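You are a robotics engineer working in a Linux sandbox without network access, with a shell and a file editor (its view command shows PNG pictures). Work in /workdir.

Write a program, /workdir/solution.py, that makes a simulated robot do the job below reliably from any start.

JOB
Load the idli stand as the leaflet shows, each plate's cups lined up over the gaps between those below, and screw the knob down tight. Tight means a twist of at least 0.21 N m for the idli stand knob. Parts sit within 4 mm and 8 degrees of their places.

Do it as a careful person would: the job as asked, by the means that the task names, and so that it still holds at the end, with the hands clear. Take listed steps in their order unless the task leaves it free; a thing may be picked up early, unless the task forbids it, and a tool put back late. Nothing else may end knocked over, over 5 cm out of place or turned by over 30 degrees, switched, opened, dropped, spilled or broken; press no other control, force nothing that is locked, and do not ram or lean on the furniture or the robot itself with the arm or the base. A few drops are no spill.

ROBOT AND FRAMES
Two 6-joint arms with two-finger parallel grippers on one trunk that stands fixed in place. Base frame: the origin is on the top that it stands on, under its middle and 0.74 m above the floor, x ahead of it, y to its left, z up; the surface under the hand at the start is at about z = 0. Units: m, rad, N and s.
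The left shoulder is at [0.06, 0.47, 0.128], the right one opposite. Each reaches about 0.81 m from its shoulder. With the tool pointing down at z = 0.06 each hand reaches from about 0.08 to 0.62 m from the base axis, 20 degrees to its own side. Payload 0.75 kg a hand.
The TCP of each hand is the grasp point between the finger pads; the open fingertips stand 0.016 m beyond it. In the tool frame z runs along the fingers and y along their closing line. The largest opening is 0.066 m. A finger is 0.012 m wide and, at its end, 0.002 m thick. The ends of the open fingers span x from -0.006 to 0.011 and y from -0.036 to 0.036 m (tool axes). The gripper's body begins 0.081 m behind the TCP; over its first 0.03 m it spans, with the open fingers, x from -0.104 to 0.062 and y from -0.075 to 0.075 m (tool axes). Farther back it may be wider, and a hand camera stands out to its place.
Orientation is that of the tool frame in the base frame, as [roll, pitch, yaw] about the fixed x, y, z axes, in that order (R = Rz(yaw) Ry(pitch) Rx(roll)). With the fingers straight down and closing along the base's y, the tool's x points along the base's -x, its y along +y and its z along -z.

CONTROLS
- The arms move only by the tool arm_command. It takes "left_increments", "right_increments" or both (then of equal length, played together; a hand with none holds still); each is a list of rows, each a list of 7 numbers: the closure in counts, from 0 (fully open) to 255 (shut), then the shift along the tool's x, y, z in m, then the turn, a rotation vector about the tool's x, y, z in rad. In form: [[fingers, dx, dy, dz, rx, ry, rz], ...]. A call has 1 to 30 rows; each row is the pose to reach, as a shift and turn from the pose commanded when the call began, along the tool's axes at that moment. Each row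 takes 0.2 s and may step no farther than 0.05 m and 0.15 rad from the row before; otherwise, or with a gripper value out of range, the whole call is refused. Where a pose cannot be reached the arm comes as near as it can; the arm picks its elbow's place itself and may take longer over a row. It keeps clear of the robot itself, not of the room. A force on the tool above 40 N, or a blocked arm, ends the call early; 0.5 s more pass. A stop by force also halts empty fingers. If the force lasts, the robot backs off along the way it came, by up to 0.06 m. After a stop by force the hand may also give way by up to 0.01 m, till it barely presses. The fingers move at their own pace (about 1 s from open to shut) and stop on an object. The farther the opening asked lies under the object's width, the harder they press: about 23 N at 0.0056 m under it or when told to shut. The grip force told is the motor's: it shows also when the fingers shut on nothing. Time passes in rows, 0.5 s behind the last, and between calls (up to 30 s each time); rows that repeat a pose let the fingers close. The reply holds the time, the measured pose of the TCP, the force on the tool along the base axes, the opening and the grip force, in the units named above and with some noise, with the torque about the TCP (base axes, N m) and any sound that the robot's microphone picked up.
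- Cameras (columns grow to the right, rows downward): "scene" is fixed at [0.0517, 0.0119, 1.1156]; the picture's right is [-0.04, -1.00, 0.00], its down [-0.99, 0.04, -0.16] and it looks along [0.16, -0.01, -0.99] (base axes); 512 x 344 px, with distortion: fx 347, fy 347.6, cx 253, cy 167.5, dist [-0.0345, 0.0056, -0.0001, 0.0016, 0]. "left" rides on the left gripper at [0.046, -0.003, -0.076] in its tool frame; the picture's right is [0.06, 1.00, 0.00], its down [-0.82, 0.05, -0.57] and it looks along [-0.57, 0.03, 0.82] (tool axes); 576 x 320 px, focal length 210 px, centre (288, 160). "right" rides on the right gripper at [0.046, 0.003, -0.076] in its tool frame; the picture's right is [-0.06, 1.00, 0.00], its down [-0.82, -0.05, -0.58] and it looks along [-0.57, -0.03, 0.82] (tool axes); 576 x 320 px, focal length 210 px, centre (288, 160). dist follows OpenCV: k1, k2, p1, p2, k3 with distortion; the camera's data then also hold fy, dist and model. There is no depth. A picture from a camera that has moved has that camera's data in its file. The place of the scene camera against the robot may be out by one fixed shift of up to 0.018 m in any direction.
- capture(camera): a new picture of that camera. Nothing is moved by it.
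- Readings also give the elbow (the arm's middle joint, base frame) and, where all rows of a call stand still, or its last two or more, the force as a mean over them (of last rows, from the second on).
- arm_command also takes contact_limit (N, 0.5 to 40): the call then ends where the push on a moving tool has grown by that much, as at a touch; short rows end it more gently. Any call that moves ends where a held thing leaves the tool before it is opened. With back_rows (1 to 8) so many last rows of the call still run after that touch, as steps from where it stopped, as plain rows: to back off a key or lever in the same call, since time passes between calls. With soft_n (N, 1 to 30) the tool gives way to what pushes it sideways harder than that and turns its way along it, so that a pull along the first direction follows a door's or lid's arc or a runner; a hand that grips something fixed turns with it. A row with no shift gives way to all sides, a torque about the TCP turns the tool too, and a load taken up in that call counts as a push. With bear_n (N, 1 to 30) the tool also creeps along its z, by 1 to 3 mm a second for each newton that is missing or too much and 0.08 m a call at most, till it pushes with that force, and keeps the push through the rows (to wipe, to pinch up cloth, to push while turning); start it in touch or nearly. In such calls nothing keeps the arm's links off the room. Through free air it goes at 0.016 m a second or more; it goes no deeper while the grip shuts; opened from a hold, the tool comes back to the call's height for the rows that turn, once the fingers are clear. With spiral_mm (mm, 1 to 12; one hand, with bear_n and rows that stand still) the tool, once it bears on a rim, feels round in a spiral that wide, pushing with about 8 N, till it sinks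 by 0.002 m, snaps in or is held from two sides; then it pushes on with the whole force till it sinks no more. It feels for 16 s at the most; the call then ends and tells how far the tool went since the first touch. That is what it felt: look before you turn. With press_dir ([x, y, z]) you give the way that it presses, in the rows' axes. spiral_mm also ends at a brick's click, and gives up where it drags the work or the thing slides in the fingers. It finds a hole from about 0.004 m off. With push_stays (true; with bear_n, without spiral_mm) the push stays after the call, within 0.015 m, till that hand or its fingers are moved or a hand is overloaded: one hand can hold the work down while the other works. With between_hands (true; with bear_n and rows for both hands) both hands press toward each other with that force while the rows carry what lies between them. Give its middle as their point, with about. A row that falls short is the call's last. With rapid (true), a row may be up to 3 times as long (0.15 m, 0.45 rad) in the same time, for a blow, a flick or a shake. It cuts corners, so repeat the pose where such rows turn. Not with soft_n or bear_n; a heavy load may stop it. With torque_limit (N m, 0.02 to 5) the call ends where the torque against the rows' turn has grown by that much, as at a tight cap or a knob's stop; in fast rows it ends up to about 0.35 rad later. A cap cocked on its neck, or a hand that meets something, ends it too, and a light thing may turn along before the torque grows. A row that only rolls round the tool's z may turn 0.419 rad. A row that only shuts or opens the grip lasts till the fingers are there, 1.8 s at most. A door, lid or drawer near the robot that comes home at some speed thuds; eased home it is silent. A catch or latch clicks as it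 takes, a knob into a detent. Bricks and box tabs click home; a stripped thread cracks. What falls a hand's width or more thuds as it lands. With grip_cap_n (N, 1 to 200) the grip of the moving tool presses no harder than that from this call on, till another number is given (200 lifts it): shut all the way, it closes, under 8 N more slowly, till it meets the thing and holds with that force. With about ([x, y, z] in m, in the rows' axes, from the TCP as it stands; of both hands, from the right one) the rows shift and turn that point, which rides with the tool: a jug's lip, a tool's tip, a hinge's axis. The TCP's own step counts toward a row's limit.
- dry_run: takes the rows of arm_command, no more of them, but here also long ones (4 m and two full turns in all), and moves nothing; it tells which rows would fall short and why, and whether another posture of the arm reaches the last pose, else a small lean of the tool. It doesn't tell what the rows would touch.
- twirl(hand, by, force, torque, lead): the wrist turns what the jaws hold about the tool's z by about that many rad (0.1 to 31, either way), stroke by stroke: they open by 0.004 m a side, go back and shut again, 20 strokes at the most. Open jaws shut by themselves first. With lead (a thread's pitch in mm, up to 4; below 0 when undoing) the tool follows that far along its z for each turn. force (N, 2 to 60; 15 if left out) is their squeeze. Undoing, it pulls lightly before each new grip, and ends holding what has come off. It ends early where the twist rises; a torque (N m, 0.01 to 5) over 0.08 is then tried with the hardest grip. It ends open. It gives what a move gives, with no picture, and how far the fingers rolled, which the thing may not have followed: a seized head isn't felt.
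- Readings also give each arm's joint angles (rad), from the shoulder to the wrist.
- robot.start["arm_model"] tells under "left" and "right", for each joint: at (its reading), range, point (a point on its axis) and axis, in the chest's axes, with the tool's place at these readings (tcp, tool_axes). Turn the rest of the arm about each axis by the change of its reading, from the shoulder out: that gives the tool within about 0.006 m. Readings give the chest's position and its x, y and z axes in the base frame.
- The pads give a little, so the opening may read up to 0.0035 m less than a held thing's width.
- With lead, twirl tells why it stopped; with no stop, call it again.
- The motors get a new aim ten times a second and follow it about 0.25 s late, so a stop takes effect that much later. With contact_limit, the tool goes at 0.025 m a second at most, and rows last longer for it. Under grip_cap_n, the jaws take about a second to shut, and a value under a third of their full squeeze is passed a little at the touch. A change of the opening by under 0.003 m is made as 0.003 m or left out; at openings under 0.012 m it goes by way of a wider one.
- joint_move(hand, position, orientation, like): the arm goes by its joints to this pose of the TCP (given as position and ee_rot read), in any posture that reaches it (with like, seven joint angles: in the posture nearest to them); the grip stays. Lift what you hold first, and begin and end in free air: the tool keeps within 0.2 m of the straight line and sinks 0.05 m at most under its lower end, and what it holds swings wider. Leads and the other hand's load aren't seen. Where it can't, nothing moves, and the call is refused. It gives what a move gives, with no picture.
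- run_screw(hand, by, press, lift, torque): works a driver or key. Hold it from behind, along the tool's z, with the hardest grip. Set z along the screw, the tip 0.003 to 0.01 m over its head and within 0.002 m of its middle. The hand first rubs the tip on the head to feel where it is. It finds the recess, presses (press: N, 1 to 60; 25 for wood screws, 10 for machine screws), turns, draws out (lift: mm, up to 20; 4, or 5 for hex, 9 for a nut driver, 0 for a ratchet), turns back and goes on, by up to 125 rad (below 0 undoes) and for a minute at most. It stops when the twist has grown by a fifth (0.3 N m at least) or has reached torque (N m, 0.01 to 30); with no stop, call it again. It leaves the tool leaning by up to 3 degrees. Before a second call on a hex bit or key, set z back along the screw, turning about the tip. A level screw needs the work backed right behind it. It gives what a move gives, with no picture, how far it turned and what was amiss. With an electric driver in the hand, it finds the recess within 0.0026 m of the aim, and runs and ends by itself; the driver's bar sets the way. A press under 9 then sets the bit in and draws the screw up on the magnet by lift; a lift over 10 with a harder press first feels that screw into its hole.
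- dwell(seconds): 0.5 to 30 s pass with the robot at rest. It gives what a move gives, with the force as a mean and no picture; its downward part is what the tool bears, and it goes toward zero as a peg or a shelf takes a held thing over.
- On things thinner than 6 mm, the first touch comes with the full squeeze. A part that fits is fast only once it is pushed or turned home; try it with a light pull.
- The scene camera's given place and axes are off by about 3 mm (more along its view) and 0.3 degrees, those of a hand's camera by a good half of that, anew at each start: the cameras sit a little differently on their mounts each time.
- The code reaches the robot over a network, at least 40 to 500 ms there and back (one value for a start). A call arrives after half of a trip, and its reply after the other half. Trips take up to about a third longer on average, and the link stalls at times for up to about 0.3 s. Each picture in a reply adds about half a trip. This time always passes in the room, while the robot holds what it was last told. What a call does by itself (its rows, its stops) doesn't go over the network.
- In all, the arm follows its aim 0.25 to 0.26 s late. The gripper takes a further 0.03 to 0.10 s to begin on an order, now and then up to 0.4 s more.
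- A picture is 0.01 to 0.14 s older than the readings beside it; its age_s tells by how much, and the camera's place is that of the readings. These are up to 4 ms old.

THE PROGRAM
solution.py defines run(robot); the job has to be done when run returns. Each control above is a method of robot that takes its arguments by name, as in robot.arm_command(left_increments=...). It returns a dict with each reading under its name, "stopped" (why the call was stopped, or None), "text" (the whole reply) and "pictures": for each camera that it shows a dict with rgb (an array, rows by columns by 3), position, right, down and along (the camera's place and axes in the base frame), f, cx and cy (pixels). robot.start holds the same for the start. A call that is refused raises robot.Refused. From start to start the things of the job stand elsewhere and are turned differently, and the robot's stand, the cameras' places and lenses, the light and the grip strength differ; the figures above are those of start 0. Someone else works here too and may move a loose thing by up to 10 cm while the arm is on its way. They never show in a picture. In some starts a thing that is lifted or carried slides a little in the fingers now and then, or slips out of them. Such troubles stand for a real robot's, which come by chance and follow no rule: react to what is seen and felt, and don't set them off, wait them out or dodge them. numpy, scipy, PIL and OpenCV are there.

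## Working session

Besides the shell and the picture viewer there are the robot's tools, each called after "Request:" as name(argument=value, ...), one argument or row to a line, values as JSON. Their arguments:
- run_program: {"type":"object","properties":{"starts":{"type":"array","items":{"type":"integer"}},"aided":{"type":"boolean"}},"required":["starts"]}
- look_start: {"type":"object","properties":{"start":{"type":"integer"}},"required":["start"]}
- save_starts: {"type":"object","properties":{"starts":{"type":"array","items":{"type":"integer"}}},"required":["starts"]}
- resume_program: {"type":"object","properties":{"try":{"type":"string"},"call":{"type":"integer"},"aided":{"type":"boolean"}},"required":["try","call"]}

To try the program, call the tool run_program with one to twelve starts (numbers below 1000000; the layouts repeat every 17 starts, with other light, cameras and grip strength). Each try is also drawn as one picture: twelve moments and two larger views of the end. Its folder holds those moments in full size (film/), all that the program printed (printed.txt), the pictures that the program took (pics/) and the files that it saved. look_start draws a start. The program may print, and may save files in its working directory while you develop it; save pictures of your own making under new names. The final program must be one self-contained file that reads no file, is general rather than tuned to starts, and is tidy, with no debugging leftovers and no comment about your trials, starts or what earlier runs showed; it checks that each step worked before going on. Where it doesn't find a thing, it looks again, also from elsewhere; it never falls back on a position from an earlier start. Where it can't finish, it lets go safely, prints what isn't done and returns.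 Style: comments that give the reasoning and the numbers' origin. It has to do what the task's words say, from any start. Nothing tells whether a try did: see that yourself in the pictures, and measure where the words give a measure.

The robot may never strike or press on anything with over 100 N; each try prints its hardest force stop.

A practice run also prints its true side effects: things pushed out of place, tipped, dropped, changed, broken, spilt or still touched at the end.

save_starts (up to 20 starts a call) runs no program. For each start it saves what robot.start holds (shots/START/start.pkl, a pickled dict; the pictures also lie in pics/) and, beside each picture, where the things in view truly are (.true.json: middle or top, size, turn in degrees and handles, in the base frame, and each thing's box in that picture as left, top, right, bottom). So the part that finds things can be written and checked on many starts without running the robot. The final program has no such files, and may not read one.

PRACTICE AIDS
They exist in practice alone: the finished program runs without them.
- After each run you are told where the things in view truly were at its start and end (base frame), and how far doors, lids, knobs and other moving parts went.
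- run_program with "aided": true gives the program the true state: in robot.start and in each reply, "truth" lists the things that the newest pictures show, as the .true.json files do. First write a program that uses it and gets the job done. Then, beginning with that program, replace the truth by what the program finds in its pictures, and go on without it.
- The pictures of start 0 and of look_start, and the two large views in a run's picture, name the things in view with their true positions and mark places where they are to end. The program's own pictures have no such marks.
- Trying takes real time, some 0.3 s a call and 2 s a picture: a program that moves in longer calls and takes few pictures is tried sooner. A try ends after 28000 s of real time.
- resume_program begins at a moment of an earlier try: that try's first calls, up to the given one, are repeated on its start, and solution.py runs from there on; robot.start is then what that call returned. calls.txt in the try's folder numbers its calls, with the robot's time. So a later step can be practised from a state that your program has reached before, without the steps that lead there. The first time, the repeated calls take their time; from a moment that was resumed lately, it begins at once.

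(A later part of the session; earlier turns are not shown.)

Request:
run_program(
  starts=[248,249,250,251,252,253,254,255,256,257,258,259],
)

```text
start 248: the program ran to its end; ended at 1156 s after 816 calls; force stops 0; side effects: none; picture: runs/056_start248/film.png
truly, at the start (base frame, m): idli stand middle [0.357, -0.01, 0.081], turned -83.0 degrees; plate spacer middle [0.202, 0.066, 0.009], turned 177.0 degrees; filled idli plate middle [0.4, 0.175, 0.014], turned -82.0 degrees; plate spacer middle [0.252, -0.213, 0.009], turned 160.0 degrees; filled idli plate middle [0.39, -0.191, 0.014], turned -102.0 degrees; plate spacer middle [0.15, -0.095, 0.009], turned -172.0 degrees; filled idli plate middle [0.249, 0.295, 0.014], turned -90.0 degrees; plate spacer middle [0.154, -0.235, 0.009], turned -132.0 degrees; filled idli plate middle [0.327, -0.371, 0.014], turned -121.0 degrees; locking collar middle [0.196, 0.136, 0.005], turned 35.0 degrees; idli stand knob middle [0.237, -0.13, 0.013], turned -71.0 degrees; idli stand leaflet middle [0.615, -0.035, 0.133], turned -90.0 degrees
truly, at the end (base frame, m): idli stand middle [0.328, -0.035, 0.081], turned -93.0 degrees; filled idli plate middle [0.328, -0.035, 0.062], turned -56.0 degrees; filled idli plate middle [0.328, -0.035, 0.03], turned 168.0 degrees; filled idli plate middle [0.328, -0.035, 0.126], turned -57.0 degrees; filled idli plate middle [0.328, -0.035, 0.094], turned 168.0 degrees; locking collar middle [0.328, -0.035, 0.144], turned 84.0 degrees; idli stand knob middle [0.328, -0.035, 0.162], turned -95.0 degrees
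The stand is loaded and the knob is tight.

start 249: the program ran to its end; ended at 1222 s after 788 calls; force stops 0; side effects: none; picture: runs/056_start249/film.png
truly, at the start (base frame, m): idli stand middle [0.313, -0.067, 0.081], turned -88.0 degrees; plate spacer middle [0.113, -0.152, 0.009], turned -160.0 degrees; filled idli plate middle [0.384, 0.113, 0.014], turned -90.0 degrees; plate spacer middle [0.153, 0.001, 0.009], turned 37.0 degrees; filled idli plate middle [0.359, -0.247, 0.014], turned -97.0 degrees; plate spacer middle [0.258, 0.068, 0.009], turned -159.0 degrees; filled idli plate middle [0.381, 0.348, 0.014], turned -135.0 degrees; plate spacer middle [0.101, -0.34, 0.009], turned -166.0 degrees; filled idli plate middle [0.273, -0.395, 0.014], turned -87.0 degrees; locking collar middle [0.189, 0.071, 0.005], turned -158.0 degrees; idli stand knob middle [0.135, -0.055, 0.013], turned -76.0 degrees; idli stand leaflet middle [0.614, -0.048, 0.133], turned -91.0 degrees
truly, at the end (base frame, m): idli stand middle [0.311, -0.064, 0.081], turned -90.0 degrees; filled idli plate middle [0.31, -0.063, 0.062], turned -46.0 degrees; filled idli plate middle [0.311, -0.064, 0.03], turned 179.0 degrees; filled idli plate middle [0.31, -0.064, 0.126], turned 134.0 degrees; filled idli plate middle [0.31, -0.064, 0.094], turned 179.0 degrees; locking collar middle [0.31, -0.064, 0.144], turned -153.0 degrees; idli stand knob middle [0.311, -0.064, 0.162], turned 134.0 degrees
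The stand is loaded and the knob is tight.

start 250: the program ran to its end; ended at 1416 s after 958 calls; force stops 0; side effects: none; picture: runs/056_start250/film.png
truly, at the start (base frame, m): idli stand middle [0.32, -0.059, 0.081], turned -89.0 degrees; plate spacer middle [0.15, -0.059, 0.009], turned -93.0 degrees; filled idli plate middle [0.382, 0.145, 0.014], turned -82.0 degrees; plate spacer middle [0.392, -0.424, 0.009], turned -46.0 degrees; filled idli plate middle [0.4, -0.245, 0.014], turned -104.0 degrees; plate spacer middle [0.268, -0.191, 0.009], turned -157.0 degrees; filled idli plate middle [0.207, 0.312, 0.014], turned -80.0 degrees; plate spacer middle [0.151, -0.117, 0.009], turned -168.0 degrees; filled idli plate middle [0.273, -0.426, 0.014], turned -91.0 degrees; locking collar middle [0.231, 0.099, 0.005], turned -111.0 degrees; idli stand knob middle [0.184, -0.003, 0.013], turned -83.0 degrees; idli stand leaflet middle [0.609, -0.06, 0.133], turned -90.0 degrees
truly, at the end (base frame, m): idli stand middle [0.319, -0.065, 0.081], turned -93.0 degrees; filled idli plate middle [0.32, -0.065, 0.062], turned -51.0 degrees; filled idli plate middle [0.32, -0.066, 0.03], turned 175.0 degrees; filled idli plate middle [0.32, -0.065, 0.126], turned 39.0 degrees; filled idli plate middle [0.319, -0.066, 0.094], turned 174.0 degrees; locking collar middle [0.319, -0.065, 0.144], turned -131.0 degrees; idli stand knob middle [0.319, -0.065, 0.162], turned -147.0 degrees
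Trying again: the plate is not where it was seen.
Trying again: the right arm stopped: stopped in row 3 (right hand): the held thing left the tool; the commanded pose is now the measured one.
Trying again: the collar did not go down the rod.
The stand is loaded and the knob is tight.

start 251: the program ran to its end; ended at 1132 s after 742 calls; force stops 0; side effects: none; picture: runs/056_start251/film.png
truly, at the start (base frame, m): idli stand middle [0.31, -0.01, 0.081], turned -90.0 degrees; plate spacer middle [0.417, -0.017, 0.009], turned -180.0 degrees; filled idli plate middle [0.378, 0.181, 0.014], turned 0.0 degrees; plate spacer middle [0.09, 0.087, 0.009], turned 164.0 degrees; filled idli plate middle [0.377, -0.173, 0.014], turned -91.0 degrees; plate spacer middle [0.043, 0.207, 0.009], turned 7.0 degrees; filled idli plate middle [0.256, 0.423, 0.014], turned 20.0 degrees; plate spacer middle [0.227, 0.153, 0.009], turned 88.0 degrees; filled idli plate middle [0.38, -0.39, 0.014], turned -62.0 degrees; locking collar middle [0.226, -0.139, 0.005], turned 101.0 degrees; idli stand knob middle [0.137, -0.019, 0.013], turned -114.0 degrees; idli stand leaflet middle [0.612, 0.013, 0.133], turned -89.0 degrees
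truly, at the end (base frame, m): idli stand middle [0.3, -0.027, 0.081], turned -93.0 degrees; filled idli plate middle [0.3, -0.027, 0.062], turned 43.0 degrees; filled idli plate middle [0.301, -0.027, 0.03], turned 179.0 degrees; filled idli plate middle [0.301, -0.027, 0.126], turned -137.0 degrees; filled idli plate middle [0.3, -0.028, 0.094], turned -92.0 degrees; locking collar middle [0.3, -0.028, 0.144], turned 124.0 degrees; idli stand knob middle [0.3, -0.027, 0.162], turned 77.0 degrees
The stand is loaded and the knob is tight.

start 252: the program ran to its end; ended at 992 s after 726 calls; force stops 0; side effects: none; picture: runs/056_start252/film.png
truly, at the start (base frame, m): idli stand middle [0.346, 0.045, 0.081], turned -84.0 degrees; plate spacer middle [0.202, 0.057, 0.009], turned -74.0 degrees; filled idli plate middle [0.369, 0.217, 0.014], turned -94.0 degrees; plate spacer middle [0.137, 0.095, 0.009], turned 14.0 degrees; filled idli plate middle [0.376, -0.137, 0.014], turned -85.0 degrees; plate spacer middle [0.104, -0.063, 0.009], turned 106.0 degrees; filled idli plate middle [0.271, 0.438, 0.014], turned -129.0 degrees; plate spacer middle [0.186, -0.098, 0.009], turned 27.0 degrees; filled idli plate middle [0.145, -0.273, 0.014], turned 35.0 degrees; locking collar middle [0.242, 0.257, 0.005], turned 125.0 degrees; idli stand knob middle [0.145, 0.022, 0.013], turned -110.0 degrees; idli stand leaflet middle [0.615, 0.022, 0.133], turned -90.0 degrees
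truly, at the end (base frame, m): idli stand middle [0.346, 0.046, 0.081], turned -89.0 degrees; filled idli plate middle [0.347, 0.046, 0.03], turned -6.0 degrees; filled idli plate middle [0.346, 0.047, 0.062], turned -140.0 degrees; filled idli plate middle [0.346, 0.047, 0.126], turned -52.0 degrees; filled idli plate middle [0.346, 0.047, 0.094], turned 84.0 degrees; locking collar middle [0.346, 0.046, 0.144], turned 73.0 degrees; idli stand knob middle [0.346, 0.046, 0.162], turned 4.0 degrees
The stand is loaded and the knob is tight.

start 253: the program ran to its end; ended at 1360 s after 867 calls; force stops 0; side effects: none; picture: runs/056_start253/film.png
truly, at the start (base frame, m): idli stand middle [0.312, -0.001, 0.081], turned -95.0 degrees; plate spacer middle [0.21, -0.113, 0.009], turned -107.0 degrees; filled idli plate middle [0.405, 0.192, 0.014], turned -88.0 degrees; plate spacer middle [0.075, -0.107, 0.009], turned -106.0 degrees; filled idli plate middle [0.398, -0.222, 0.014], turned -92.0 degrees; plate spacer middle [0.274, 0.097, 0.009], turned -67.0 degrees; filled idli plate middle [0.23, 0.3, 0.014], turned -38.0 degrees; plate spacer middle [0.227, -0.297, 0.009], turned 179.0 degrees; filled idli plate middle [0.257, -0.45, 0.014], turned 104.0 degrees; locking collar middle [0.463, 0.055, 0.005], turned 8.0 degrees; idli stand knob middle [0.206, 0.036, 0.013], turned -111.0 degrees; idli stand leaflet middle [0.612, 0.009, 0.133], turned -90.0 degrees
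truly, at the end (base frame, m): idli stand middle [0.311, -0.03, 0.081], turned -97.0 degrees; filled idli plate middle [0.31, -0.029, 0.03], turned 177.0 degrees; filled idli plate middle [0.311, -0.029, 0.062], turned -138.0 degrees; filled idli plate middle [0.311, -0.03, 0.094], turned -94.0 degrees; filled idli plate middle [0.31, -0.03, 0.126], turned -139.0 degrees; locking collar middle [0.311, -0.03, 0.144], turned 17.0 degrees; idli stand knob middle [0.311, -0.03, 0.162], turned -58.0 degrees
Trying again: the plate is not where it was seen.
The stand is loaded and the knob is tight.

start 254: the program ran to its end; ended at 1311 s after 940 calls; force stops 0; side effects: none; picture: runs/056_start254/film.png
truly, at the start (base frame, m): idli stand middle [0.322, -0.003, 0.081], turned -99.0 degrees; plate spacer middle [0.242, 0.121, 0.009], turned 31.0 degrees; filled idli plate middle [0.4, 0.189, 0.014], turned -87.0 degrees; plate spacer middle [0.2, 0.18, 0.009], turned 110.0 degrees; filled idli plate middle [0.382, -0.206, 0.014], turned -106.0 degrees; plate spacer middle [0.445, -0.053, 0.009], turned 11.0 degrees; filled idli plate middle [0.22, 0.333, 0.014], turned -67.0 degrees; plate spacer middle [0.183, 0.092, 0.009], turned -110.0 degrees; filled idli plate middle [0.173, -0.296, 0.014], turned -98.0 degrees; locking collar middle [0.154, -0.057, 0.005], turned 0.0 degrees; idli stand knob middle [0.205, -0.143, 0.013], turned -94.0 degrees; idli stand leaflet middle [0.609, -0.01, 0.133], turned -90.0 degrees
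truly, at the end (base frame, m): idli stand middle [0.292, -0.024, 0.081], turned -105.0 degrees; filled idli plate middle [0.292, -0.024, 0.062], turned -48.0 degrees; filled idli plate middle [0.291, -0.024, 0.03], turned 178.0 degrees; filled idli plate middle [0.291, -0.023, 0.126], turned 41.0 degrees; filled idli plate middle [0.292, -0.023, 0.094], turned 176.0 degrees; locking collar middle [0.291, -0.023, 0.144], turned 10.0 degrees; idli stand knob middle [0.292, -0.024, 0.162], turned 159.0 degrees
Trying again: the spacer is not where it was seen.
Trying again: the right arm stopped: stopped in row 7 (right hand): the held thing left the tool; the commanded pose is now the measured one.
The stand is loaded and the knob is tight.

start 255: the program ran to its end; ended at 1116 s after 810 calls; force stops 0; side effects: none; picture: runs/056_start255/film.png
truly, at the start (base frame, m): idli stand middle [0.309, 0.042, 0.081], turned -92.0 degrees; plate spacer middle [0.467, 0.034, 0.009], turned 110.0 degrees; filled idli plate middle [0.359, 0.229, 0.014], turned -92.0 degrees; plate spacer middle [0.161, 0.188, 0.009], turned 74.0 degrees; filled idli plate middle [0.379, -0.136, 0.014], turned -8.0 degrees; plate spacer middle [0.237, 0.14, 0.009], turned 112.0 degrees; filled idli plate middle [0.363, 0.477, 0.014], turned -77.0 degrees; plate spacer middle [0.22, -0.12, 0.009], turned -22.0 degrees; filled idli plate middle [0.149, -0.296, 0.014], turned 160.0 degrees; locking collar middle [0.41, 0.097, 0.005], turned 117.0 degrees; idli stand knob middle [0.142, 0.049, 0.013], turned -66.0 degrees; idli stand leaflet middle [0.61, 0.047, 0.133], turned -91.0 degrees
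truly, at the end (base frame, m): idli stand middle [0.307, 0.059, 0.081], turned -92.0 degrees; filled idli plate middle [0.308, 0.06, 0.062], turned -137.0 degrees; filled idli plate middle [0.308, 0.06, 0.03], turned 89.0 degrees; filled idli plate middle [0.306, 0.06, 0.126], turned -134.0 degrees; filled idli plate middle [0.307, 0.06, 0.094], turned 1.0 degrees; locking collar middle [0.307, 0.06, 0.144], turned -174.0 degrees; idli stand knob middle [0.307, 0.059, 0.162], turned 77.0 degrees
Trying again: the left arm stopped: stopped in row 4 (left hand): the held thing left the tool; the commanded pose is now the measured one.
The stand is loaded and the knob is tight.

start 256: the program ran to its end; ended at 1062 s after 779 calls; force stops 0; side effects: none; picture: runs/056_start256/film.png
truly, at the start (base frame, m): idli stand middle [0.3, -0.008, 0.081], turned 86.0 degrees; plate spacer middle [0.083, 0.046, 0.009], turned 63.0 degrees; filled idli plate middle [0.4, 0.175, 0.014], turned -82.0 degrees; plate spacer middle [0.42, 0.051, 0.009], turned -44.0 degrees; filled idli plate middle [0.391, -0.19, 0.014], turned -95.0 degrees; plate spacer middle [0.184, 0.069, 0.009], turned 136.0 degrees; filled idli plate middle [0.329, 0.359, 0.014], turned -64.0 degrees; plate spacer middle [0.249, -0.183, 0.009], turned -116.0 degrees; filled idli plate middle [0.322, -0.392, 0.014], turned -92.0 degrees; locking collar middle [0.251, 0.168, 0.005], turned 126.0 degrees; idli stand knob middle [0.197, -0.009, 0.013], turned -118.0 degrees; idli stand leaflet middle [0.615, 0.086, 0.133], turned -91.0 degrees
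truly, at the end (base frame, m): idli stand middle [0.3, -0.044, 0.081], turned 78.0 degrees; filled idli plate middle [0.3, -0.045, 0.062], turned -53.0 degrees; filled idli plate middle [0.299, -0.044, 0.03], turned 172.0 degrees; filled idli plate middle [0.3, -0.045, 0.126], turned -53.0 degrees; filled idli plate middle [0.3, -0.045, 0.094], turned -8.0 degrees; locking collar middle [0.3, -0.045, 0.144], turned 148.0 degrees; idli stand knob middle [0.3, -0.044, 0.162], turned -57.0 degrees
The stand is loaded and the knob is tight.

start 257: the program ran to its end; ended at 1284 s after 839 calls; force stops 0; side effects: none; picture: runs/056_start257/film.png
truly, at the start (base frame, m): idli stand middle [0.31, -0.01, 0.081], turned -90.0 degrees; plate spacer middle [0.199, 0.023, 0.009], turned 95.0 degrees; filled idli plate middle [0.381, 0.185, 0.014], turned -105.0 degrees; plate spacer middle [0.265, -0.096, 0.009], turned 121.0 degrees; filled idli plate middle [0.37, -0.219, 0.014], turned -99.0 degrees; plate spacer middle [0.113, 0.024, 0.009], turned 18.0 degrees; filled idli plate middle [0.267, 0.433, 0.014], turned 161.0 degrees; plate spacer middle [0.208, -0.189, 0.009], turned 169.0 degrees; filled idli plate middle [0.292, -0.442, 0.014], turned 8.0 degrees; locking collar middle [0.221, 0.086, 0.005], turned 85.0 degrees; idli stand knob middle [0.174, -0.052, 0.013], turned -86.0 degrees; idli stand leaflet middle [0.609, -0.01, 0.133], turned -90.0 degrees
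truly, at the end (base frame, m): idli stand middle [0.309, 0.026, 0.081], turned -96.0 degrees; filled idli plate middle [0.31, 0.027, 0.03], turned -6.0 degrees; filled idli plate middle [0.309, 0.027, 0.062], turned -141.0 degrees; filled idli plate middle [0.31, 0.026, 0.094], turned -6.0 degrees; filled idli plate middle [0.31, 0.027, 0.126], turned 130.0 degrees; locking collar middle [0.31, 0.026, 0.144], turned 47.0 degrees; idli stand knob middle [0.309, 0.026, 0.162], turned 26.0 degrees
Trying again: the spacer is not where it was seen.
The stand is loaded and the knob is tight.

start 258: the program ran to its end; ended at 1320 s after 789 calls; force stops 0; side effects: none; picture: runs/056_start258/film.png
truly, at the start (base frame, m): idli stand middle [0.26, -0.068, 0.081], turned -90.0 degrees; filled idli plate middle [0.353, 0.103, 0.014], turned -93.0 degrees; plate spacer middle [0.081, -0.009, 0.009], turned 179.0 degrees; filled idli plate middle [0.349, -0.269, 0.014], turned -97.0 degrees; plate spacer middle [0.133, -0.021, 0.009], turned 76.0 degrees; filled idli plate middle [0.3, 0.324, 0.014], turned -58.0 degrees; plate spacer middle [0.093, -0.222, 0.009], turned 91.0 degrees; filled idli plate middle [0.271, -0.512, 0.014], turned -11.0 degrees; locking collar middle [0.108, -0.125, 0.005], turned 11.0 degrees; idli stand knob middle [0.214, -0.224, 0.013], turned -79.0 degrees; idli stand leaflet middle [0.568, -0.072, 0.133], turned -90.0 degrees
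truly, at the end (base frame, m): idli stand middle [0.358, -0.058, 0.081], turned -96.0 degrees; filled idli plate middle [0.359, -0.058, 0.03], turned 177.0 degrees; filled idli plate middle [0.358, -0.059, 0.062], turned -48.0 degrees; filled idli plate middle [0.359, -0.059, 0.094], turned 177.0 degrees; filled idli plate middle [0.358, -0.058, 0.126], turned 131.0 degrees; locking collar middle [0.358, -0.059, 0.144], turned 35.0 degrees; idli stand knob middle [0.358, -0.058, 0.162], turned -129.0 degrees
Trying again: the stand is not where it was seen.
The stand is loaded and the knob is tight.

start 259: the program ran to its end; ended at 1175 s after 747 calls; force stops 0; side effects: none; picture: runs/056_start259/film.png
truly, at the start (base frame, m): idli stand middle [0.337, 0.048, 0.081], turned -83.0 degrees; plate spacer middle [0.279, 0.143, 0.009], turned -172.0 degrees; filled idli plate middle [0.409, 0.222, 0.014], turned -85.0 degrees; plate spacer middle [0.167, 0.067, 0.009], turned -154.0 degrees; filled idli plate middle [0.393, -0.159, 0.014], turned -96.0 degrees; plate spacer middle [0.209, -0.07, 0.009], turned -58.0 degrees; filled idli plate middle [0.334, 0.437, 0.014], turned 91.0 degrees; plate spacer middle [0.116, 0.014, 0.009], turned -19.0 degrees; filled idli plate middle [0.31, -0.397, 0.014], turned 100.0 degrees; locking collar middle [0.12, 0.109, 0.005], turned -17.0 degrees; idli stand knob middle [0.175, -0.011, 0.013], turned -71.0 degrees; idli stand leaflet middle [0.616, 0.034, 0.133], turned -91.0 degrees
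truly, at the end (base frame, m): idli stand middle [0.342, 0.051, 0.081], turned -87.0 degrees; filled idli plate middle [0.342, 0.051, 0.03], turned -5.0 degrees; filled idli plate middle [0.342, 0.05, 0.062], turned -140.0 degrees; filled idli plate middle [0.341, 0.051, 0.094], turned 85.0 degrees; filled idli plate middle [0.343, 0.051, 0.126], turned -140.0 degrees; locking collar middle [0.343, 0.051, 0.144], turned 37.0 degrees; idli stand knob middle [0.342, 0.051, 0.162], turned -56.0 degrees
The stand is loaded and the knob is tight.
```

```bash
cd /workdir; md5sum solution.py dev/final_056.py; wc -l solution.py; ls runs | tail -15; ls runs/056_start250
```

```text
b6c29438d1ffb7583d73902e9bd88485  solution.py
b6c29438d1ffb7583d73902e9bd88485  dev/final_056.py
1794 solution.py
053_start93
054_start240
055_start117
056_start248
056_start249
056_start250
056_start251
056_start252
056_start253
056_start254
056_start255
056_start256
056_start257
056_start258
056_start259
calls.txt
film
film.png
pics
printed.txt
solution.py
```

View /workdir/runs/056_start250/film.png

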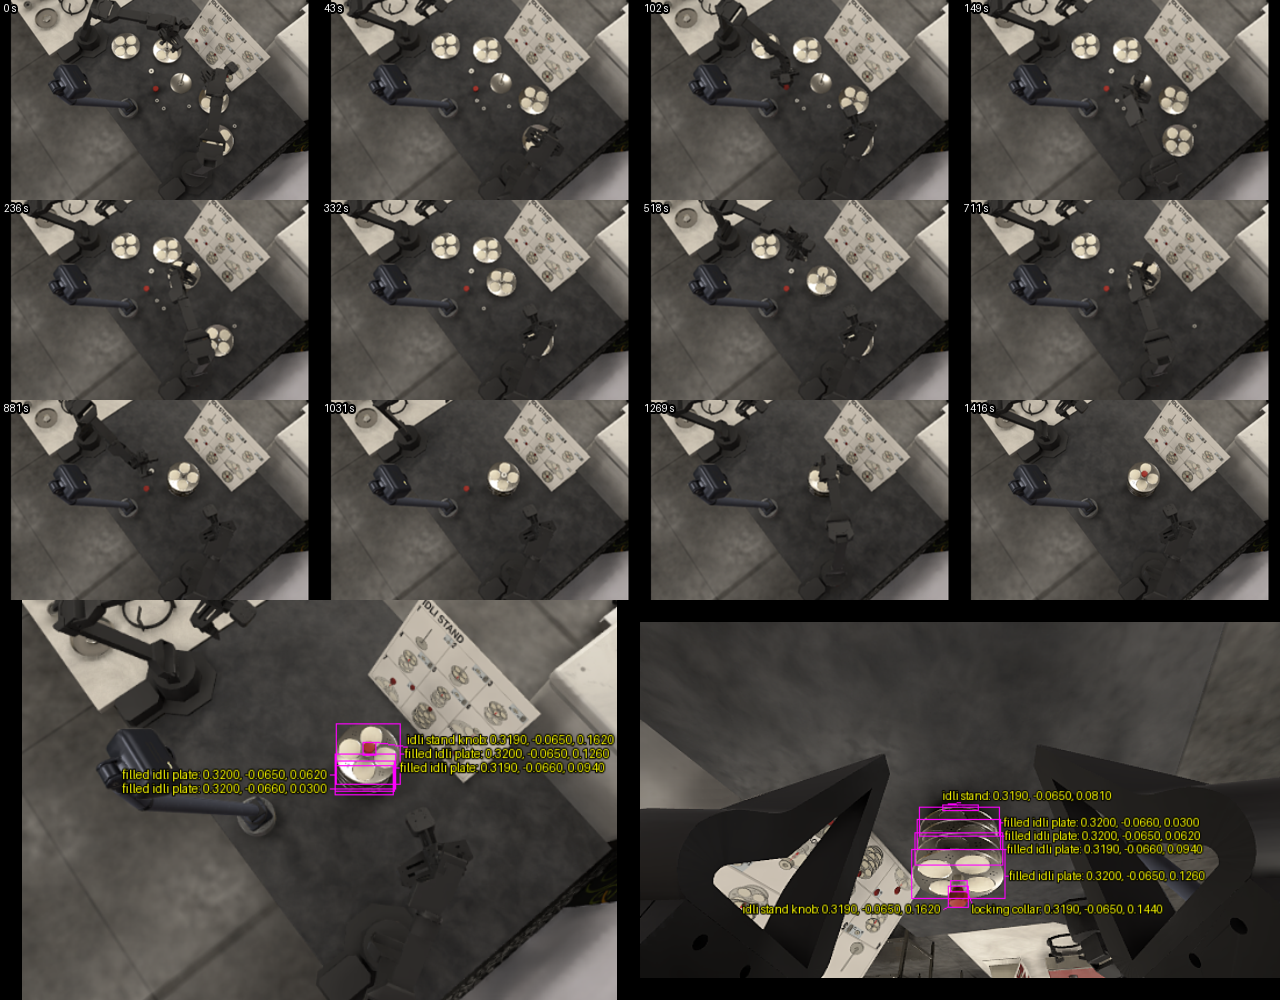

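```bash
cd /workdir; cat runs/056_start250/printed.txt; grep -n -i -E "truth|pickle|open\(|savez|imwrite|debug|start [0-9]|trial|earlier run" solution.py | head -20; sed -n 1,60p solution.py
```

```text
Trying again: the plate is not where it was seen.
Trying again: the right arm stopped: stopped in row 3 (right hand): the held thing left the tool; the commanded pose is now the measured one.
Trying again: the collar did not go down the rod.
The stand is loaded and the knob is tight.
866:    trial, options = Thing(kind, None), []
867:    trial.doubtful = True
868:    for trial.tilt in (0.0, *TILTS[kind]):
869:        for yaw in ALL_ROUND if 0 < trial.tilt < np.pi else [0.0]:
870:            foot, rest = upright(place, yaw), resting(kind, trial.tilt)
874:                contour = Contour(view, trial, inverse(world.camera(view)) @ foot @ rest)
884:                score = scores.mean() + 1.5 * (not trial.tilt)
885:                options.append((score, trial.tilt, foot @ twist(np.mean(moves, axis=0))))
1112:        trial = copy.copy(self.world)     # from that far off it can tell a move, but not refine the place
1113:        trial.cov = trial.cov.copy()
1114:        trial.loosen([self.marker], [4 * MM, 4 * MM, 0, 0.05])
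1115:        _, missed = trial.observe(view, [self.marker])
1116:        if missed or trial.apart(self.marker, self.world.place(self.marker)) > 6 * MM:
"""Loads the idli stand: four times a spacer and a plate, then the collar, then the knob, screwed tight.

Each plate is turned an eighth of a turn from the one below, which puts its four cups over the gaps.

The bores leave the rod well under a millimetre of play, while the hands' read poses are millimetres and
degrees off. So every move rests on the hand cameras:

- `World` fits the parts' outlines to each picture, and so learns both where they are and how the arms err.
- `Arm` moves a hand to a true pose, making up for those errors and for the joints' friction.
- `Scene` finds the things, and notices when one is no longer where it was.
- `Job` picks the next step from what is known, does it and checks it. After a `Mishap` (a slip, a drop, a
  thing moved by someone else) it empties the hands, looks for everything again and goes on from there.

Poses are 4 x 4 matrices in the base frame; units are m, rad and N.
"""
import copy
from collections import Counter, namedtuple
from itertools import product

import cv2
import numpy as np

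MM = 1e-3
DEG = np.pi / 180
UP = np.array([0.0, 0.0, 1.0])
QUARTER = np.pi / 2
ALL_ROUND = np.arange(24) * 15 * DEG

# ---------------------------------------------------------------- the parts
# Sizes measured in close-up pictures. A part's frame lies on its axis, at the
# level where it would touch the table.
HEIGHT = {"spacer": 17 * MM, "collar": 9 * MM, "plate": 27 * MM, "knob": 26 * MM, "stand": 162 * MM}
RADIUS = {"spacer": 9.5 * MM, "collar": 14.2 * MM, "plate": 83 * MM, "knob": 16.4 * MM, "stand": 60.3 * MM}
HUB_RADIUS = 10 * MM
SHEET = 14 * MM           # top of a plate's sheet, and of the batter
CUP_RING, CUP_RADIUS = 46.6 * MM, 28.5 * MM
BORE, CHAMFER = 4.3 * MM, 1.0 * MM
FOOT = 3.6 * MM           # thickness of the stand's disc
ROD_RADIUS, THREAD_RADIUS, THREAD_LENGTH = 3.7 * MM, 4.0 * MM, 14 * MM
COUNTERBORE = 5.5 * MM    # the knob slips this far over the rod before its thread begins
# The parts that can topple when they fall: their profiles (radius, height), the height of their thickest part's middle,
# and the tilts at which they come to rest. The knob has a head, a neck and a brass end; at 58 degrees it leans on that.
PROFILE = {"spacer": np.array([[9.5, 0], [9.5, 17]]) * MM,
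           "knob": np.array([[9.5, 0], [10, 2.7], [10, 9], [15.9, 11], [15.9, 22.8], [13, 26]]) * MM}
MIDDLE = {"spacer": 8.5 * MM, "knob": 17 * MM}
TILTS = {"spacer": (QUARTER,), "knob": (58 * DEG, QUARTER, 138 * DEG, np.pi)}


# ----------------------------------------------------------------- geometry
def turn(vector):
    return cv2.Rodrigues(np.asarray(vector, float))[0]


def turn_vector(matrix):
    sine = 0.5 * np.array([matrix[2, 1] - matrix[1, 2], matrix[0, 2] - matrix[2, 0], matrix[1, 0] - matrix[0, 1]])
    size = np.linalg.norm(sine)
    return sine * np.arctan2(size, (np.trace(matrix) - 1) / 2) / max(size, 1e-12)


def frame(position=(0, 0, 0), axes=None):
```

Request:
run_program(
  starts=[260,261,262,263,264,265,266,267,268,269,270,271],
)

```text
start 260: the program ran to its end; ended at 1176 s after 847 calls; force stops 0; side effects: none; picture: runs/057_start260/film.png
truly, at the start (base frame, m): idli stand middle [0.248, 0.034, 0.081], turned -93.0 degrees; plate spacer middle [0.37, 0.045, 0.009], turned -161.0 degrees; filled idli plate middle [0.358, 0.27, 0.014], turned -98.0 degrees; plate spacer middle [0.144, 0.05, 0.009], turned -139.0 degrees; filled idli plate middle [0.34, -0.154, 0.014], turned -104.0 degrees; plate spacer middle [0.405, 0.12, 0.009], turned -44.0 degrees; filled idli plate middle [0.189, 0.308, 0.014], turned -95.0 degrees; plate spacer middle [0.109, -0.25, 0.009], turned 115.0 degrees; filled idli plate middle [0.234, -0.321, 0.014], turned -93.0 degrees; locking collar middle [0.122, 0.156, 0.005], turned -118.0 degrees; idli stand knob middle [0.141, -0.018, 0.013], turned -73.0 degrees; idli stand leaflet middle [0.568, 0.015, 0.133], turned -89.0 degrees
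truly, at the end (base frame, m): idli stand middle [0.243, 0.043, 0.081], turned -101.0 degrees; filled idli plate middle [0.243, 0.043, 0.062], turned -54.0 degrees; filled idli plate middle [0.244, 0.043, 0.03], turned -8.0 degrees; filled idli plate middle [0.242, 0.043, 0.094], turned -10.0 degrees; filled idli plate middle [0.243, 0.043, 0.126], turned 35.0 degrees; locking collar middle [0.243, 0.043, 0.144], turned 119.0 degrees; idli stand knob middle [0.243, 0.043, 0.162], turned -25.0 degrees
The stand is loaded and the knob is tight.

start 261: the program ran to its end; ended at 1214 s after 791 calls; force stops 0; side effects: none; picture: runs/057_start261/film.png
truly, at the start (base frame, m): idli stand middle [0.307, -0.005, 0.081], turned 171.0 degrees; plate spacer middle [0.466, 0.03, 0.009], turned -60.0 degrees; filled idli plate middle [0.411, 0.192, 0.014], turned -83.0 degrees; plate spacer middle [0.184, -0.21, 0.009], turned -168.0 degrees; filled idli plate middle [0.384, -0.192, 0.014], turned -105.0 degrees; plate spacer middle [0.171, 0.01, 0.009], turned -74.0 degrees; filled idli plate middle [0.332, 0.413, 0.014], turned 10.0 degrees; plate spacer middle [0.162, -0.254, 0.009], turned 143.0 degrees; filled idli plate middle [0.27, -0.437, 0.014], turned 116.0 degrees; locking collar middle [0.191, -0.094, 0.005], turned 34.0 degrees; idli stand knob middle [0.142, -0.04, 0.013], turned 97.0 degrees; idli stand leaflet middle [0.616, -0.022, 0.133], turned -90.0 degrees
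truly, at the end (base frame, m): idli stand middle [0.292, -0.029, 0.081], turned 166.0 degrees; filled idli plate middle [0.292, -0.028, 0.062], turned -50.0 degrees; filled idli plate middle [0.292, -0.028, 0.03], turned -94.0 degrees; filled idli plate middle [0.292, -0.03, 0.126], turned -51.0 degrees; filled idli plate middle [0.292, -0.03, 0.094], turned -95.0 degrees; locking collar middle [0.292, -0.029, 0.144], turned 60.0 degrees; idli stand knob middle [0.292, -0.029, 0.162], turned 44.0 degrees
The stand is loaded and the knob is tight.

start 262: the program ran to its end; ended at 1320 s after 835 calls; force stops 0; side effects: none; picture: runs/057_start262/film.png
truly, at the start (base frame, m): idli stand middle [0.323, -0.01, 0.081], turned -99.0 degrees; plate spacer middle [0.199, 0.067, 0.009], turned 143.0 degrees; filled idli plate middle [0.389, 0.173, 0.014], turned -84.0 degrees; plate spacer middle [0.081, -0.015, 0.009], turned 176.0 degrees; filled idli plate middle [0.4, -0.195, 0.014], turned -104.0 degrees; plate spacer middle [0.104, -0.063, 0.009], turned 119.0 degrees; filled idli plate middle [0.404, 0.402, 0.014], turned -171.0 degrees; plate spacer middle [0.234, -0.231, 0.009], turned 120.0 degrees; filled idli plate middle [0.341, -0.434, 0.014], turned 48.0 degrees; locking collar middle [0.453, -0.024, 0.005], turned -80.0 degrees; idli stand knob middle [0.157, -0.029, 0.013], turned -121.0 degrees; idli stand leaflet middle [0.615, -0.016, 0.133], turned -91.0 degrees
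truly, at the end (base frame, m): idli stand middle [0.299, 0.031, 0.081], turned -110.0 degrees; filled idli plate middle [0.298, 0.031, 0.03], turned -10.0 degrees; filled idli plate middle [0.299, 0.031, 0.062], turned -55.0 degrees; filled idli plate middle [0.298, 0.032, 0.094], turned 80.0 degrees; filled idli plate middle [0.299, 0.032, 0.126], turned 34.0 degrees; locking collar middle [0.298, 0.032, 0.144], turned -120.0 degrees; idli stand knob middle [0.299, 0.031, 0.162], turned 40.0 degrees
Trying again: the stand is not where it was seen.
The stand is loaded and the knob is tight.

start 263: the program ran to its end; ended at 1046 s after 762 calls; force stops 0; side effects: none; picture: runs/057_start263/film.png
truly, at the start (base frame, m): idli stand middle [0.335, -0.05, 0.081], turned -91.0 degrees; plate spacer middle [0.197, -0.165, 0.009], turned -97.0 degrees; filled idli plate middle [0.39, 0.15, 0.014], turned -80.0 degrees; plate spacer middle [0.455, -0.032, 0.009], turned -20.0 degrees; filled idli plate middle [0.396, -0.237, 0.014], turned -98.0 degrees; plate spacer middle [0.246, -0.143, 0.009], turned -159.0 degrees; filled idli plate middle [0.189, 0.305, 0.014], turned -87.0 degrees; plate spacer middle [0.212, -0.264, 0.009], turned -17.0 degrees; filled idli plate middle [0.267, -0.425, 0.014], turned -87.0 degrees; locking collar middle [0.11, -0.048, 0.005], turned -137.0 degrees; idli stand knob middle [0.22, -0.022, 0.013], turned -28.0 degrees; idli stand leaflet middle [0.609, -0.06, 0.133], turned -90.0 degrees
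truly, at the end (base frame, m): idli stand middle [0.334, -0.054, 0.081], turned -90.0 degrees; filled idli plate middle [0.334, -0.054, 0.062], turned -136.0 degrees; filled idli plate middle [0.334, -0.053, 0.03], turned -179.0 degrees; filled idli plate middle [0.334, -0.053, 0.126], turned 44.0 degrees; filled idli plate middle [0.334, -0.053, 0.094], turned 179.0 degrees; locking collar middle [0.333, -0.054, 0.144], turned 164.0 degrees; idli stand knob middle [0.334, -0.054, 0.162], turned -68.0 degrees
The stand is loaded and the knob is tight.

start 264: the program ran to its end; ended at 1653 s after 1020 calls; force stops 0; side effects: none; picture: runs/057_start264/film.png
truly, at the start (base frame, m): idli stand middle [0.37, 0.023, 0.081], turned -165.0 degrees; plate spacer middle [0.087, 0.125, 0.009], turned 164.0 degrees; filled idli plate middle [0.4, 0.225, 0.014], turned -82.0 degrees; plate spacer middle [0.193, 0.061, 0.009], turned 72.0 degrees; filled idli plate middle [0.34, -0.17, 0.014], turned 163.0 degrees; plate spacer middle [0.237, 0.11, 0.009], turned 142.0 degrees; filled idli plate middle [0.253, 0.405, 0.014], turned -64.0 degrees; plate spacer middle [0.194, -0.066, 0.009], turned 87.0 degrees; filled idli plate middle [0.366, -0.413, 0.014], turned 64.0 degrees; locking collar middle [0.241, 0.064, 0.005], turned 160.0 degrees; idli stand knob middle [0.192, 0.001, 0.013], turned -96.0 degrees; idli stand leaflet middle [0.609, 0.033, 0.133], turned -89.0 degrees
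truly, at the end (base frame, m): idli stand middle [0.284, -0.024, 0.081], turned -168.0 degrees; filled idli plate middle [0.284, -0.024, 0.062], turned -49.0 degrees; filled idli plate middle [0.284, -0.024, 0.03], turned 177.0 degrees; filled idli plate middle [0.283, -0.023, 0.126], turned 132.0 degrees; filled idli plate middle [0.284, -0.023, 0.094], turned 177.0 degrees; locking collar middle [0.284, -0.023, 0.144], turned 83.0 degrees; idli stand knob middle [0.284, -0.024, 0.162], turned -57.0 degrees
Trying again: the spacer is not seen on the stand.
The stand is loaded and the knob is tight.

start 265: the program ran to its end; ended at 1444 s after 959 calls; force stops 0; side effects: none; picture: runs/057_start265/film.png
truly, at the start (base frame, m): idli stand middle [0.357, -0.01, 0.081], turned -83.0 degrees; plate spacer middle [0.202, 0.066, 0.009], turned 177.0 degrees; filled idli plate middle [0.4, 0.175, 0.014], turned -82.0 degrees; plate spacer middle [0.252, -0.213, 0.009], turned 160.0 degrees; filled idli plate middle [0.39, -0.191, 0.014], turned -102.0 degrees; plate spacer middle [0.15, -0.095, 0.009], turned -172.0 degrees; filled idli plate middle [0.249, 0.295, 0.014], turned -90.0 degrees; plate spacer middle [0.154, -0.235, 0.009], turned -132.0 degrees; filled idli plate middle [0.327, -0.371, 0.014], turned -121.0 degrees; locking collar middle [0.196, 0.136, 0.005], turned 35.0 degrees; idli stand knob middle [0.237, -0.13, 0.013], turned -71.0 degrees; idli stand leaflet middle [0.615, -0.035, 0.133], turned -90.0 degrees
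truly, at the end (base frame, m): idli stand middle [0.335, -0.038, 0.081], turned -83.0 degrees; filled idli plate middle [0.336, -0.037, 0.062], turned -46.0 degrees; filled idli plate middle [0.335, -0.038, 0.03], turned 179.0 degrees; filled idli plate middle [0.335, -0.037, 0.126], turned -47.0 degrees; filled idli plate middle [0.336, -0.038, 0.094], turned 178.0 degrees; locking collar middle [0.335, -0.037, 0.144], turned 3.0 degrees; idli stand knob middle [0.335, -0.038, 0.162], turned 138.0 degrees
Trying again: the plate is not where it was seen.
Trying again: the right arm stopped: stopped in row 6 (right hand): the held thing left the tool; the commanded pose is now the measured one.
The stand is loaded and the knob is tight.

start 266: the program ran to its end; ended at 1685 s after 1093 calls; force stops 0; side effects: none; picture: runs/057_start266/film.png
truly, at the start (base frame, m): idli stand middle [0.313, -0.067, 0.081], turned -88.0 degrees; plate spacer middle [0.113, -0.152, 0.009], turned -160.0 degrees; filled idli plate middle [0.384, 0.113, 0.014], turned -90.0 degrees; plate spacer middle [0.153, 0.001, 0.009], turned 37.0 degrees; filled idli plate middle [0.359, -0.247, 0.014], turned -97.0 degrees; plate spacer middle [0.258, 0.068, 0.009], turned -159.0 degrees; filled idli plate middle [0.381, 0.348, 0.014], turned -135.0 degrees; plate spacer middle [0.101, -0.34, 0.009], turned -166.0 degrees; filled idli plate middle [0.273, -0.395, 0.014], turned -87.0 degrees; locking collar middle [0.189, 0.071, 0.005], turned -158.0 degrees; idli stand knob middle [0.135, -0.055, 0.013], turned -76.0 degrees; idli stand leaflet middle [0.614, -0.048, 0.133], turned -91.0 degrees
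truly, at the end (base frame, m): idli stand middle [0.312, -0.069, 0.081], turned -94.0 degrees; filled idli plate middle [0.311, -0.069, 0.062], turned -52.0 degrees; filled idli plate middle [0.312, -0.068, 0.03], turned 174.0 degrees; filled idli plate middle [0.311, -0.068, 0.126], turned -142.0 degrees; filled idli plate middle [0.311, -0.068, 0.094], turned 173.0 degrees; locking collar middle [0.312, -0.069, 0.144], turned -151.0 degrees; idli stand knob middle [0.312, -0.069, 0.162], turned 101.0 degrees
Trying again: the spacer does not lie as it should in the fingers.
Trying again: the left arm stopped: stopped in row 11 (left hand): the held thing left the tool; the commanded pose is now the measured one.
Trying again: the left arm stopped: stopped in row 6 (left hand): the held thing left the tool; the commanded pose is now the measured one.
Trying again: the fingers did not get round the knob.
Trying again: the fingers did not get round the knob.
The stand is loaded and the knob is tight.

start 267: the program ran to its end; ended at 2438 s after 1235 calls; force stops 0; side effects: none; picture: runs/057_start267/film.png
truly, at the start (base frame, m): idli stand middle [0.32, -0.059, 0.081], turned -89.0 degrees; plate spacer middle [0.15, -0.059, 0.009], turned -93.0 degrees; filled idli plate middle [0.382, 0.145, 0.014], turned -82.0 degrees; plate spacer middle [0.392, -0.424, 0.009], turned -46.0 degrees; filled idli plate middle [0.4, -0.245, 0.014], turned -104.0 degrees; plate spacer middle [0.268, -0.191, 0.009], turned -157.0 degrees; filled idli plate middle [0.207, 0.312, 0.014], turned -80.0 degrees; plate spacer middle [0.151, -0.117, 0.009], turned -168.0 degrees; filled idli plate middle [0.273, -0.426, 0.014], turned -91.0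 degrees; locking collar middle [0.231, 0.099, 0.005], turned -111.0 degrees; idli stand knob middle [0.184, -0.003, 0.013], turned -83.0 degrees; idli stand leaflet middle [0.609, -0.06, 0.133], turned -90.0 degrees
truly, at the end (base frame, m): idli stand middle [0.322, -0.061, 0.081], turned -88.0 degrees; filled idli plate middle [0.322, -0.061, 0.063], turned -135.0 degrees; filled idli plate middle [0.323, -0.062, 0.031], turned -179.0 degrees; filled idli plate middle [0.323, -0.062, 0.126], turned 53.0 degrees; filled idli plate middle [0.322, -0.061, 0.094], turned -179.0 degrees; locking collar middle [0.309, -0.034, 0.133], turned -127.0 degrees; idli stand knob middle [0.142, 0.03, 0.013], turned -97.0 degrees
Trying again: the spacer is not where it was seen.
Trying again: the collar is not seen on the stand.
Trying again: no collar was found.
Trying again: no collar was found.
Trying again: no collar was found.
Trying again: no collar was found.
Trying again: no collar was found.
Trying again: no collar was found.
Trying again: no collar was found.
Trying again: no collar was found.
Trying again: no collar was found.
Not done: 1 collar not on the stand; 1 knob not on the stand; the knob is not screwed tight.

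start 268: the program ran to its end; ended at 1310 s after 808 calls; force stops 0; side effects: none; picture: runs/057_start268/film.png
truly, at the start (base frame, m): idli stand middle [0.31, -0.01, 0.081], turned -90.0 degrees; plate spacer middle [0.417, -0.017, 0.009], turned -180.0 degrees; filled idli plate middle [0.378, 0.181, 0.014], turned 0.0 degrees; plate spacer middle [0.09, 0.087, 0.009], turned 164.0 degrees; filled idli plate middle [0.377, -0.173, 0.014], turned -91.0 degrees; plate spacer middle [0.043, 0.207, 0.009], turned 7.0 degrees; filled idli plate middle [0.256, 0.423, 0.014], turned 20.0 degrees; plate spacer middle [0.227, 0.153, 0.009], turned 88.0 degrees; filled idli plate middle [0.38, -0.39, 0.014], turned -62.0 degrees; locking collar middle [0.226, -0.139, 0.005], turned 101.0 degrees; idli stand knob middle [0.137, -0.019, 0.013], turned -114.0 degrees; idli stand leaflet middle [0.612, 0.013, 0.133], turned -89.0 degrees
truly, at the end (base frame, m): idli stand middle [0.282, 0.074, 0.081], turned -89.0 degrees; filled idli plate middle [0.283, 0.075, 0.03], turned 89.0 degrees; filled idli plate middle [0.283, 0.075, 0.062], turned -136.0 degrees; filled idli plate middle [0.283, 0.074, 0.094], turned -92.0 degrees; filled idli plate middle [0.283, 0.075, 0.126], turned -47.0 degrees; locking collar middle [0.282, 0.074, 0.144], turned 141.0 degrees; idli stand knob middle [0.282, 0.074, 0.162], turned -92.0 degrees
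Trying again: the stand is not where it was seen.
The stand is loaded and the knob is tight.

start 269: the program ran to its end; ended at 1379 s after 989 calls; force stops 1, the hardest at 40 N; side effects: none; picture: runs/057_start269/film.png
truly, at the start (base frame, m): idli stand middle [0.346, 0.045, 0.081], turned -84.0 degrees; plate spacer middle [0.202, 0.057, 0.009], turned -74.0 degrees; filled idli plate middle [0.369, 0.217, 0.014], turned -94.0 degrees; plate spacer middle [0.137, 0.095, 0.009], turned 14.0 degrees; filled idli plate middle [0.376, -0.137, 0.014], turned -85.0 degrees; plate spacer middle [0.104, -0.063, 0.009], turned 106.0 degrees; filled idli plate middle [0.271, 0.438, 0.014], turned -129.0 degrees; plate spacer middle [0.186, -0.098, 0.009], turned 27.0 degrees; filled idli plate middle [0.145, -0.273, 0.014], turned 35.0 degrees; locking collar middle [0.242, 0.257, 0.005], turned 125.0 degrees; idli stand knob middle [0.145, 0.022, 0.013], turned -110.0 degrees; idli stand leaflet middle [0.615, 0.022, 0.133], turned -90.0 degrees
truly, at the end (base frame, m): idli stand middle [0.342, 0.059, 0.081], turned -95.0 degrees; filled idli plate middle [0.341, 0.06, 0.03], turned -12.0 degrees; filled idli plate middle [0.342, 0.06, 0.062], turned -147.0 degrees; filled idli plate middle [0.341, 0.06, 0.126], turned -58.0 degrees; filled idli plate middle [0.343, 0.06, 0.094], turned 78.0 degrees; locking collar middle [0.341, 0.06, 0.144], turned 86.0 degrees; idli stand knob middle [0.342, 0.059, 0.162], turned 155.0 degrees
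Trying again: the left arm stopped: stopped in row 4 (left hand): the held thing left the tool; the commanded pose is now the measured one.
Trying again: the left arm stopped: stopped in row 1 (left hand): the force on the tool passed its limit at 40 N (the readings are from after the stop); the commanded pose is now the measured one.
The stand is loaded and the knob is tight.

start 270: the program ran to its end; ended at 1503 s after 882 calls; force stops 0; side effects: none; picture: runs/057_start270/film.png
truly, at the start (base frame, m): idli stand middle [0.312, -0.001, 0.081], turned -95.0 degrees; plate spacer middle [0.21, -0.113, 0.009], turned -107.0 degrees; filled idli plate middle [0.405, 0.192, 0.014], turned -88.0 degrees; plate spacer middle [0.075, -0.107, 0.009], turned -106.0 degrees; filled idli plate middle [0.398, -0.222, 0.014], turned -92.0 degrees; plate spacer middle [0.274, 0.097, 0.009], turned -67.0 degrees; filled idli plate middle [0.23, 0.3, 0.014], turned -38.0 degrees; plate spacer middle [0.227, -0.297, 0.009], turned 179.0 degrees; filled idli plate middle [0.257, -0.45, 0.014], turned 104.0 degrees; locking collar middle [0.463, 0.055, 0.005], turned 8.0 degrees; idli stand knob middle [0.206, 0.036, 0.013], turned -111.0 degrees; idli stand leaflet middle [0.612, 0.009, 0.133], turned -90.0 degrees
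truly, at the end (base frame, m): idli stand middle [0.298, -0.031, 0.081], turned -97.0 degrees; filled idli plate middle [0.298, -0.032, 0.062], turned -47.0 degrees; filled idli plate middle [0.298, -0.031, 0.03], turned 178.0 degrees; filled idli plate middle [0.298, -0.032, 0.094], turned -93.0 degrees; filled idli plate middle [0.298, -0.032, 0.126], turned 42.0 degrees; locking collar middle [0.298, -0.032, 0.144], turned -3.0 degrees; idli stand knob middle [0.298, -0.031, 0.162], turned -20.0 degrees
Trying again: the knob is not where it was seen.
Trying again: the left arm stopped: stopped in row 4 (left hand): the held thing left the tool; the commanded pose is now the measured one.
The stand is loaded and the knob is tight.

start 271: the program ran to its end; ended at 1411 s after 818 calls; force stops 0; side effects: none; picture: runs/057_start271/film.png
truly, at the start (base frame, m): idli stand middle [0.322, -0.003, 0.081], turned -99.0 degrees; plate spacer middle [0.242, 0.121, 0.009], turned 31.0 degrees; filled idli plate middle [0.4, 0.189, 0.014], turned -87.0 degrees; plate spacer middle [0.2, 0.18, 0.009], turned 110.0 degrees; filled idli plate middle [0.382, -0.206, 0.014], turned -106.0 degrees; plate spacer middle [0.445, -0.053, 0.009], turned 11.0 degrees; filled idli plate middle [0.22, 0.333, 0.014], turned -67.0 degrees; plate spacer middle [0.183, 0.092, 0.009], turned -110.0 degrees; filled idli plate middle [0.173, -0.296, 0.014], turned -98.0 degrees; locking collar middle [0.154, -0.057, 0.005], turned 0.0 degrees; idli stand knob middle [0.205, -0.143, 0.013], turned -94.0 degrees; idli stand leaflet middle [0.609, -0.01, 0.133], turned -90.0 degrees
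truly, at the end (base frame, m): idli stand middle [0.306, 0.049, 0.081], turned -104.0 degrees; filled idli plate middle [0.305, 0.05, 0.03], turned -3.0 degrees; filled idli plate middle [0.306, 0.049, 0.062], turned -48.0 degrees; filled idli plate middle [0.306, 0.05, 0.094], turned -3.0 degrees; filled idli plate middle [0.306, 0.05, 0.126], turned 131.0 degrees; locking collar middle [0.305, 0.05, 0.144], turned -49.0 degrees; idli stand knob middle [0.306, 0.049, 0.162], turned -46.0 degrees
The stand is loaded and the knob is tight.
```

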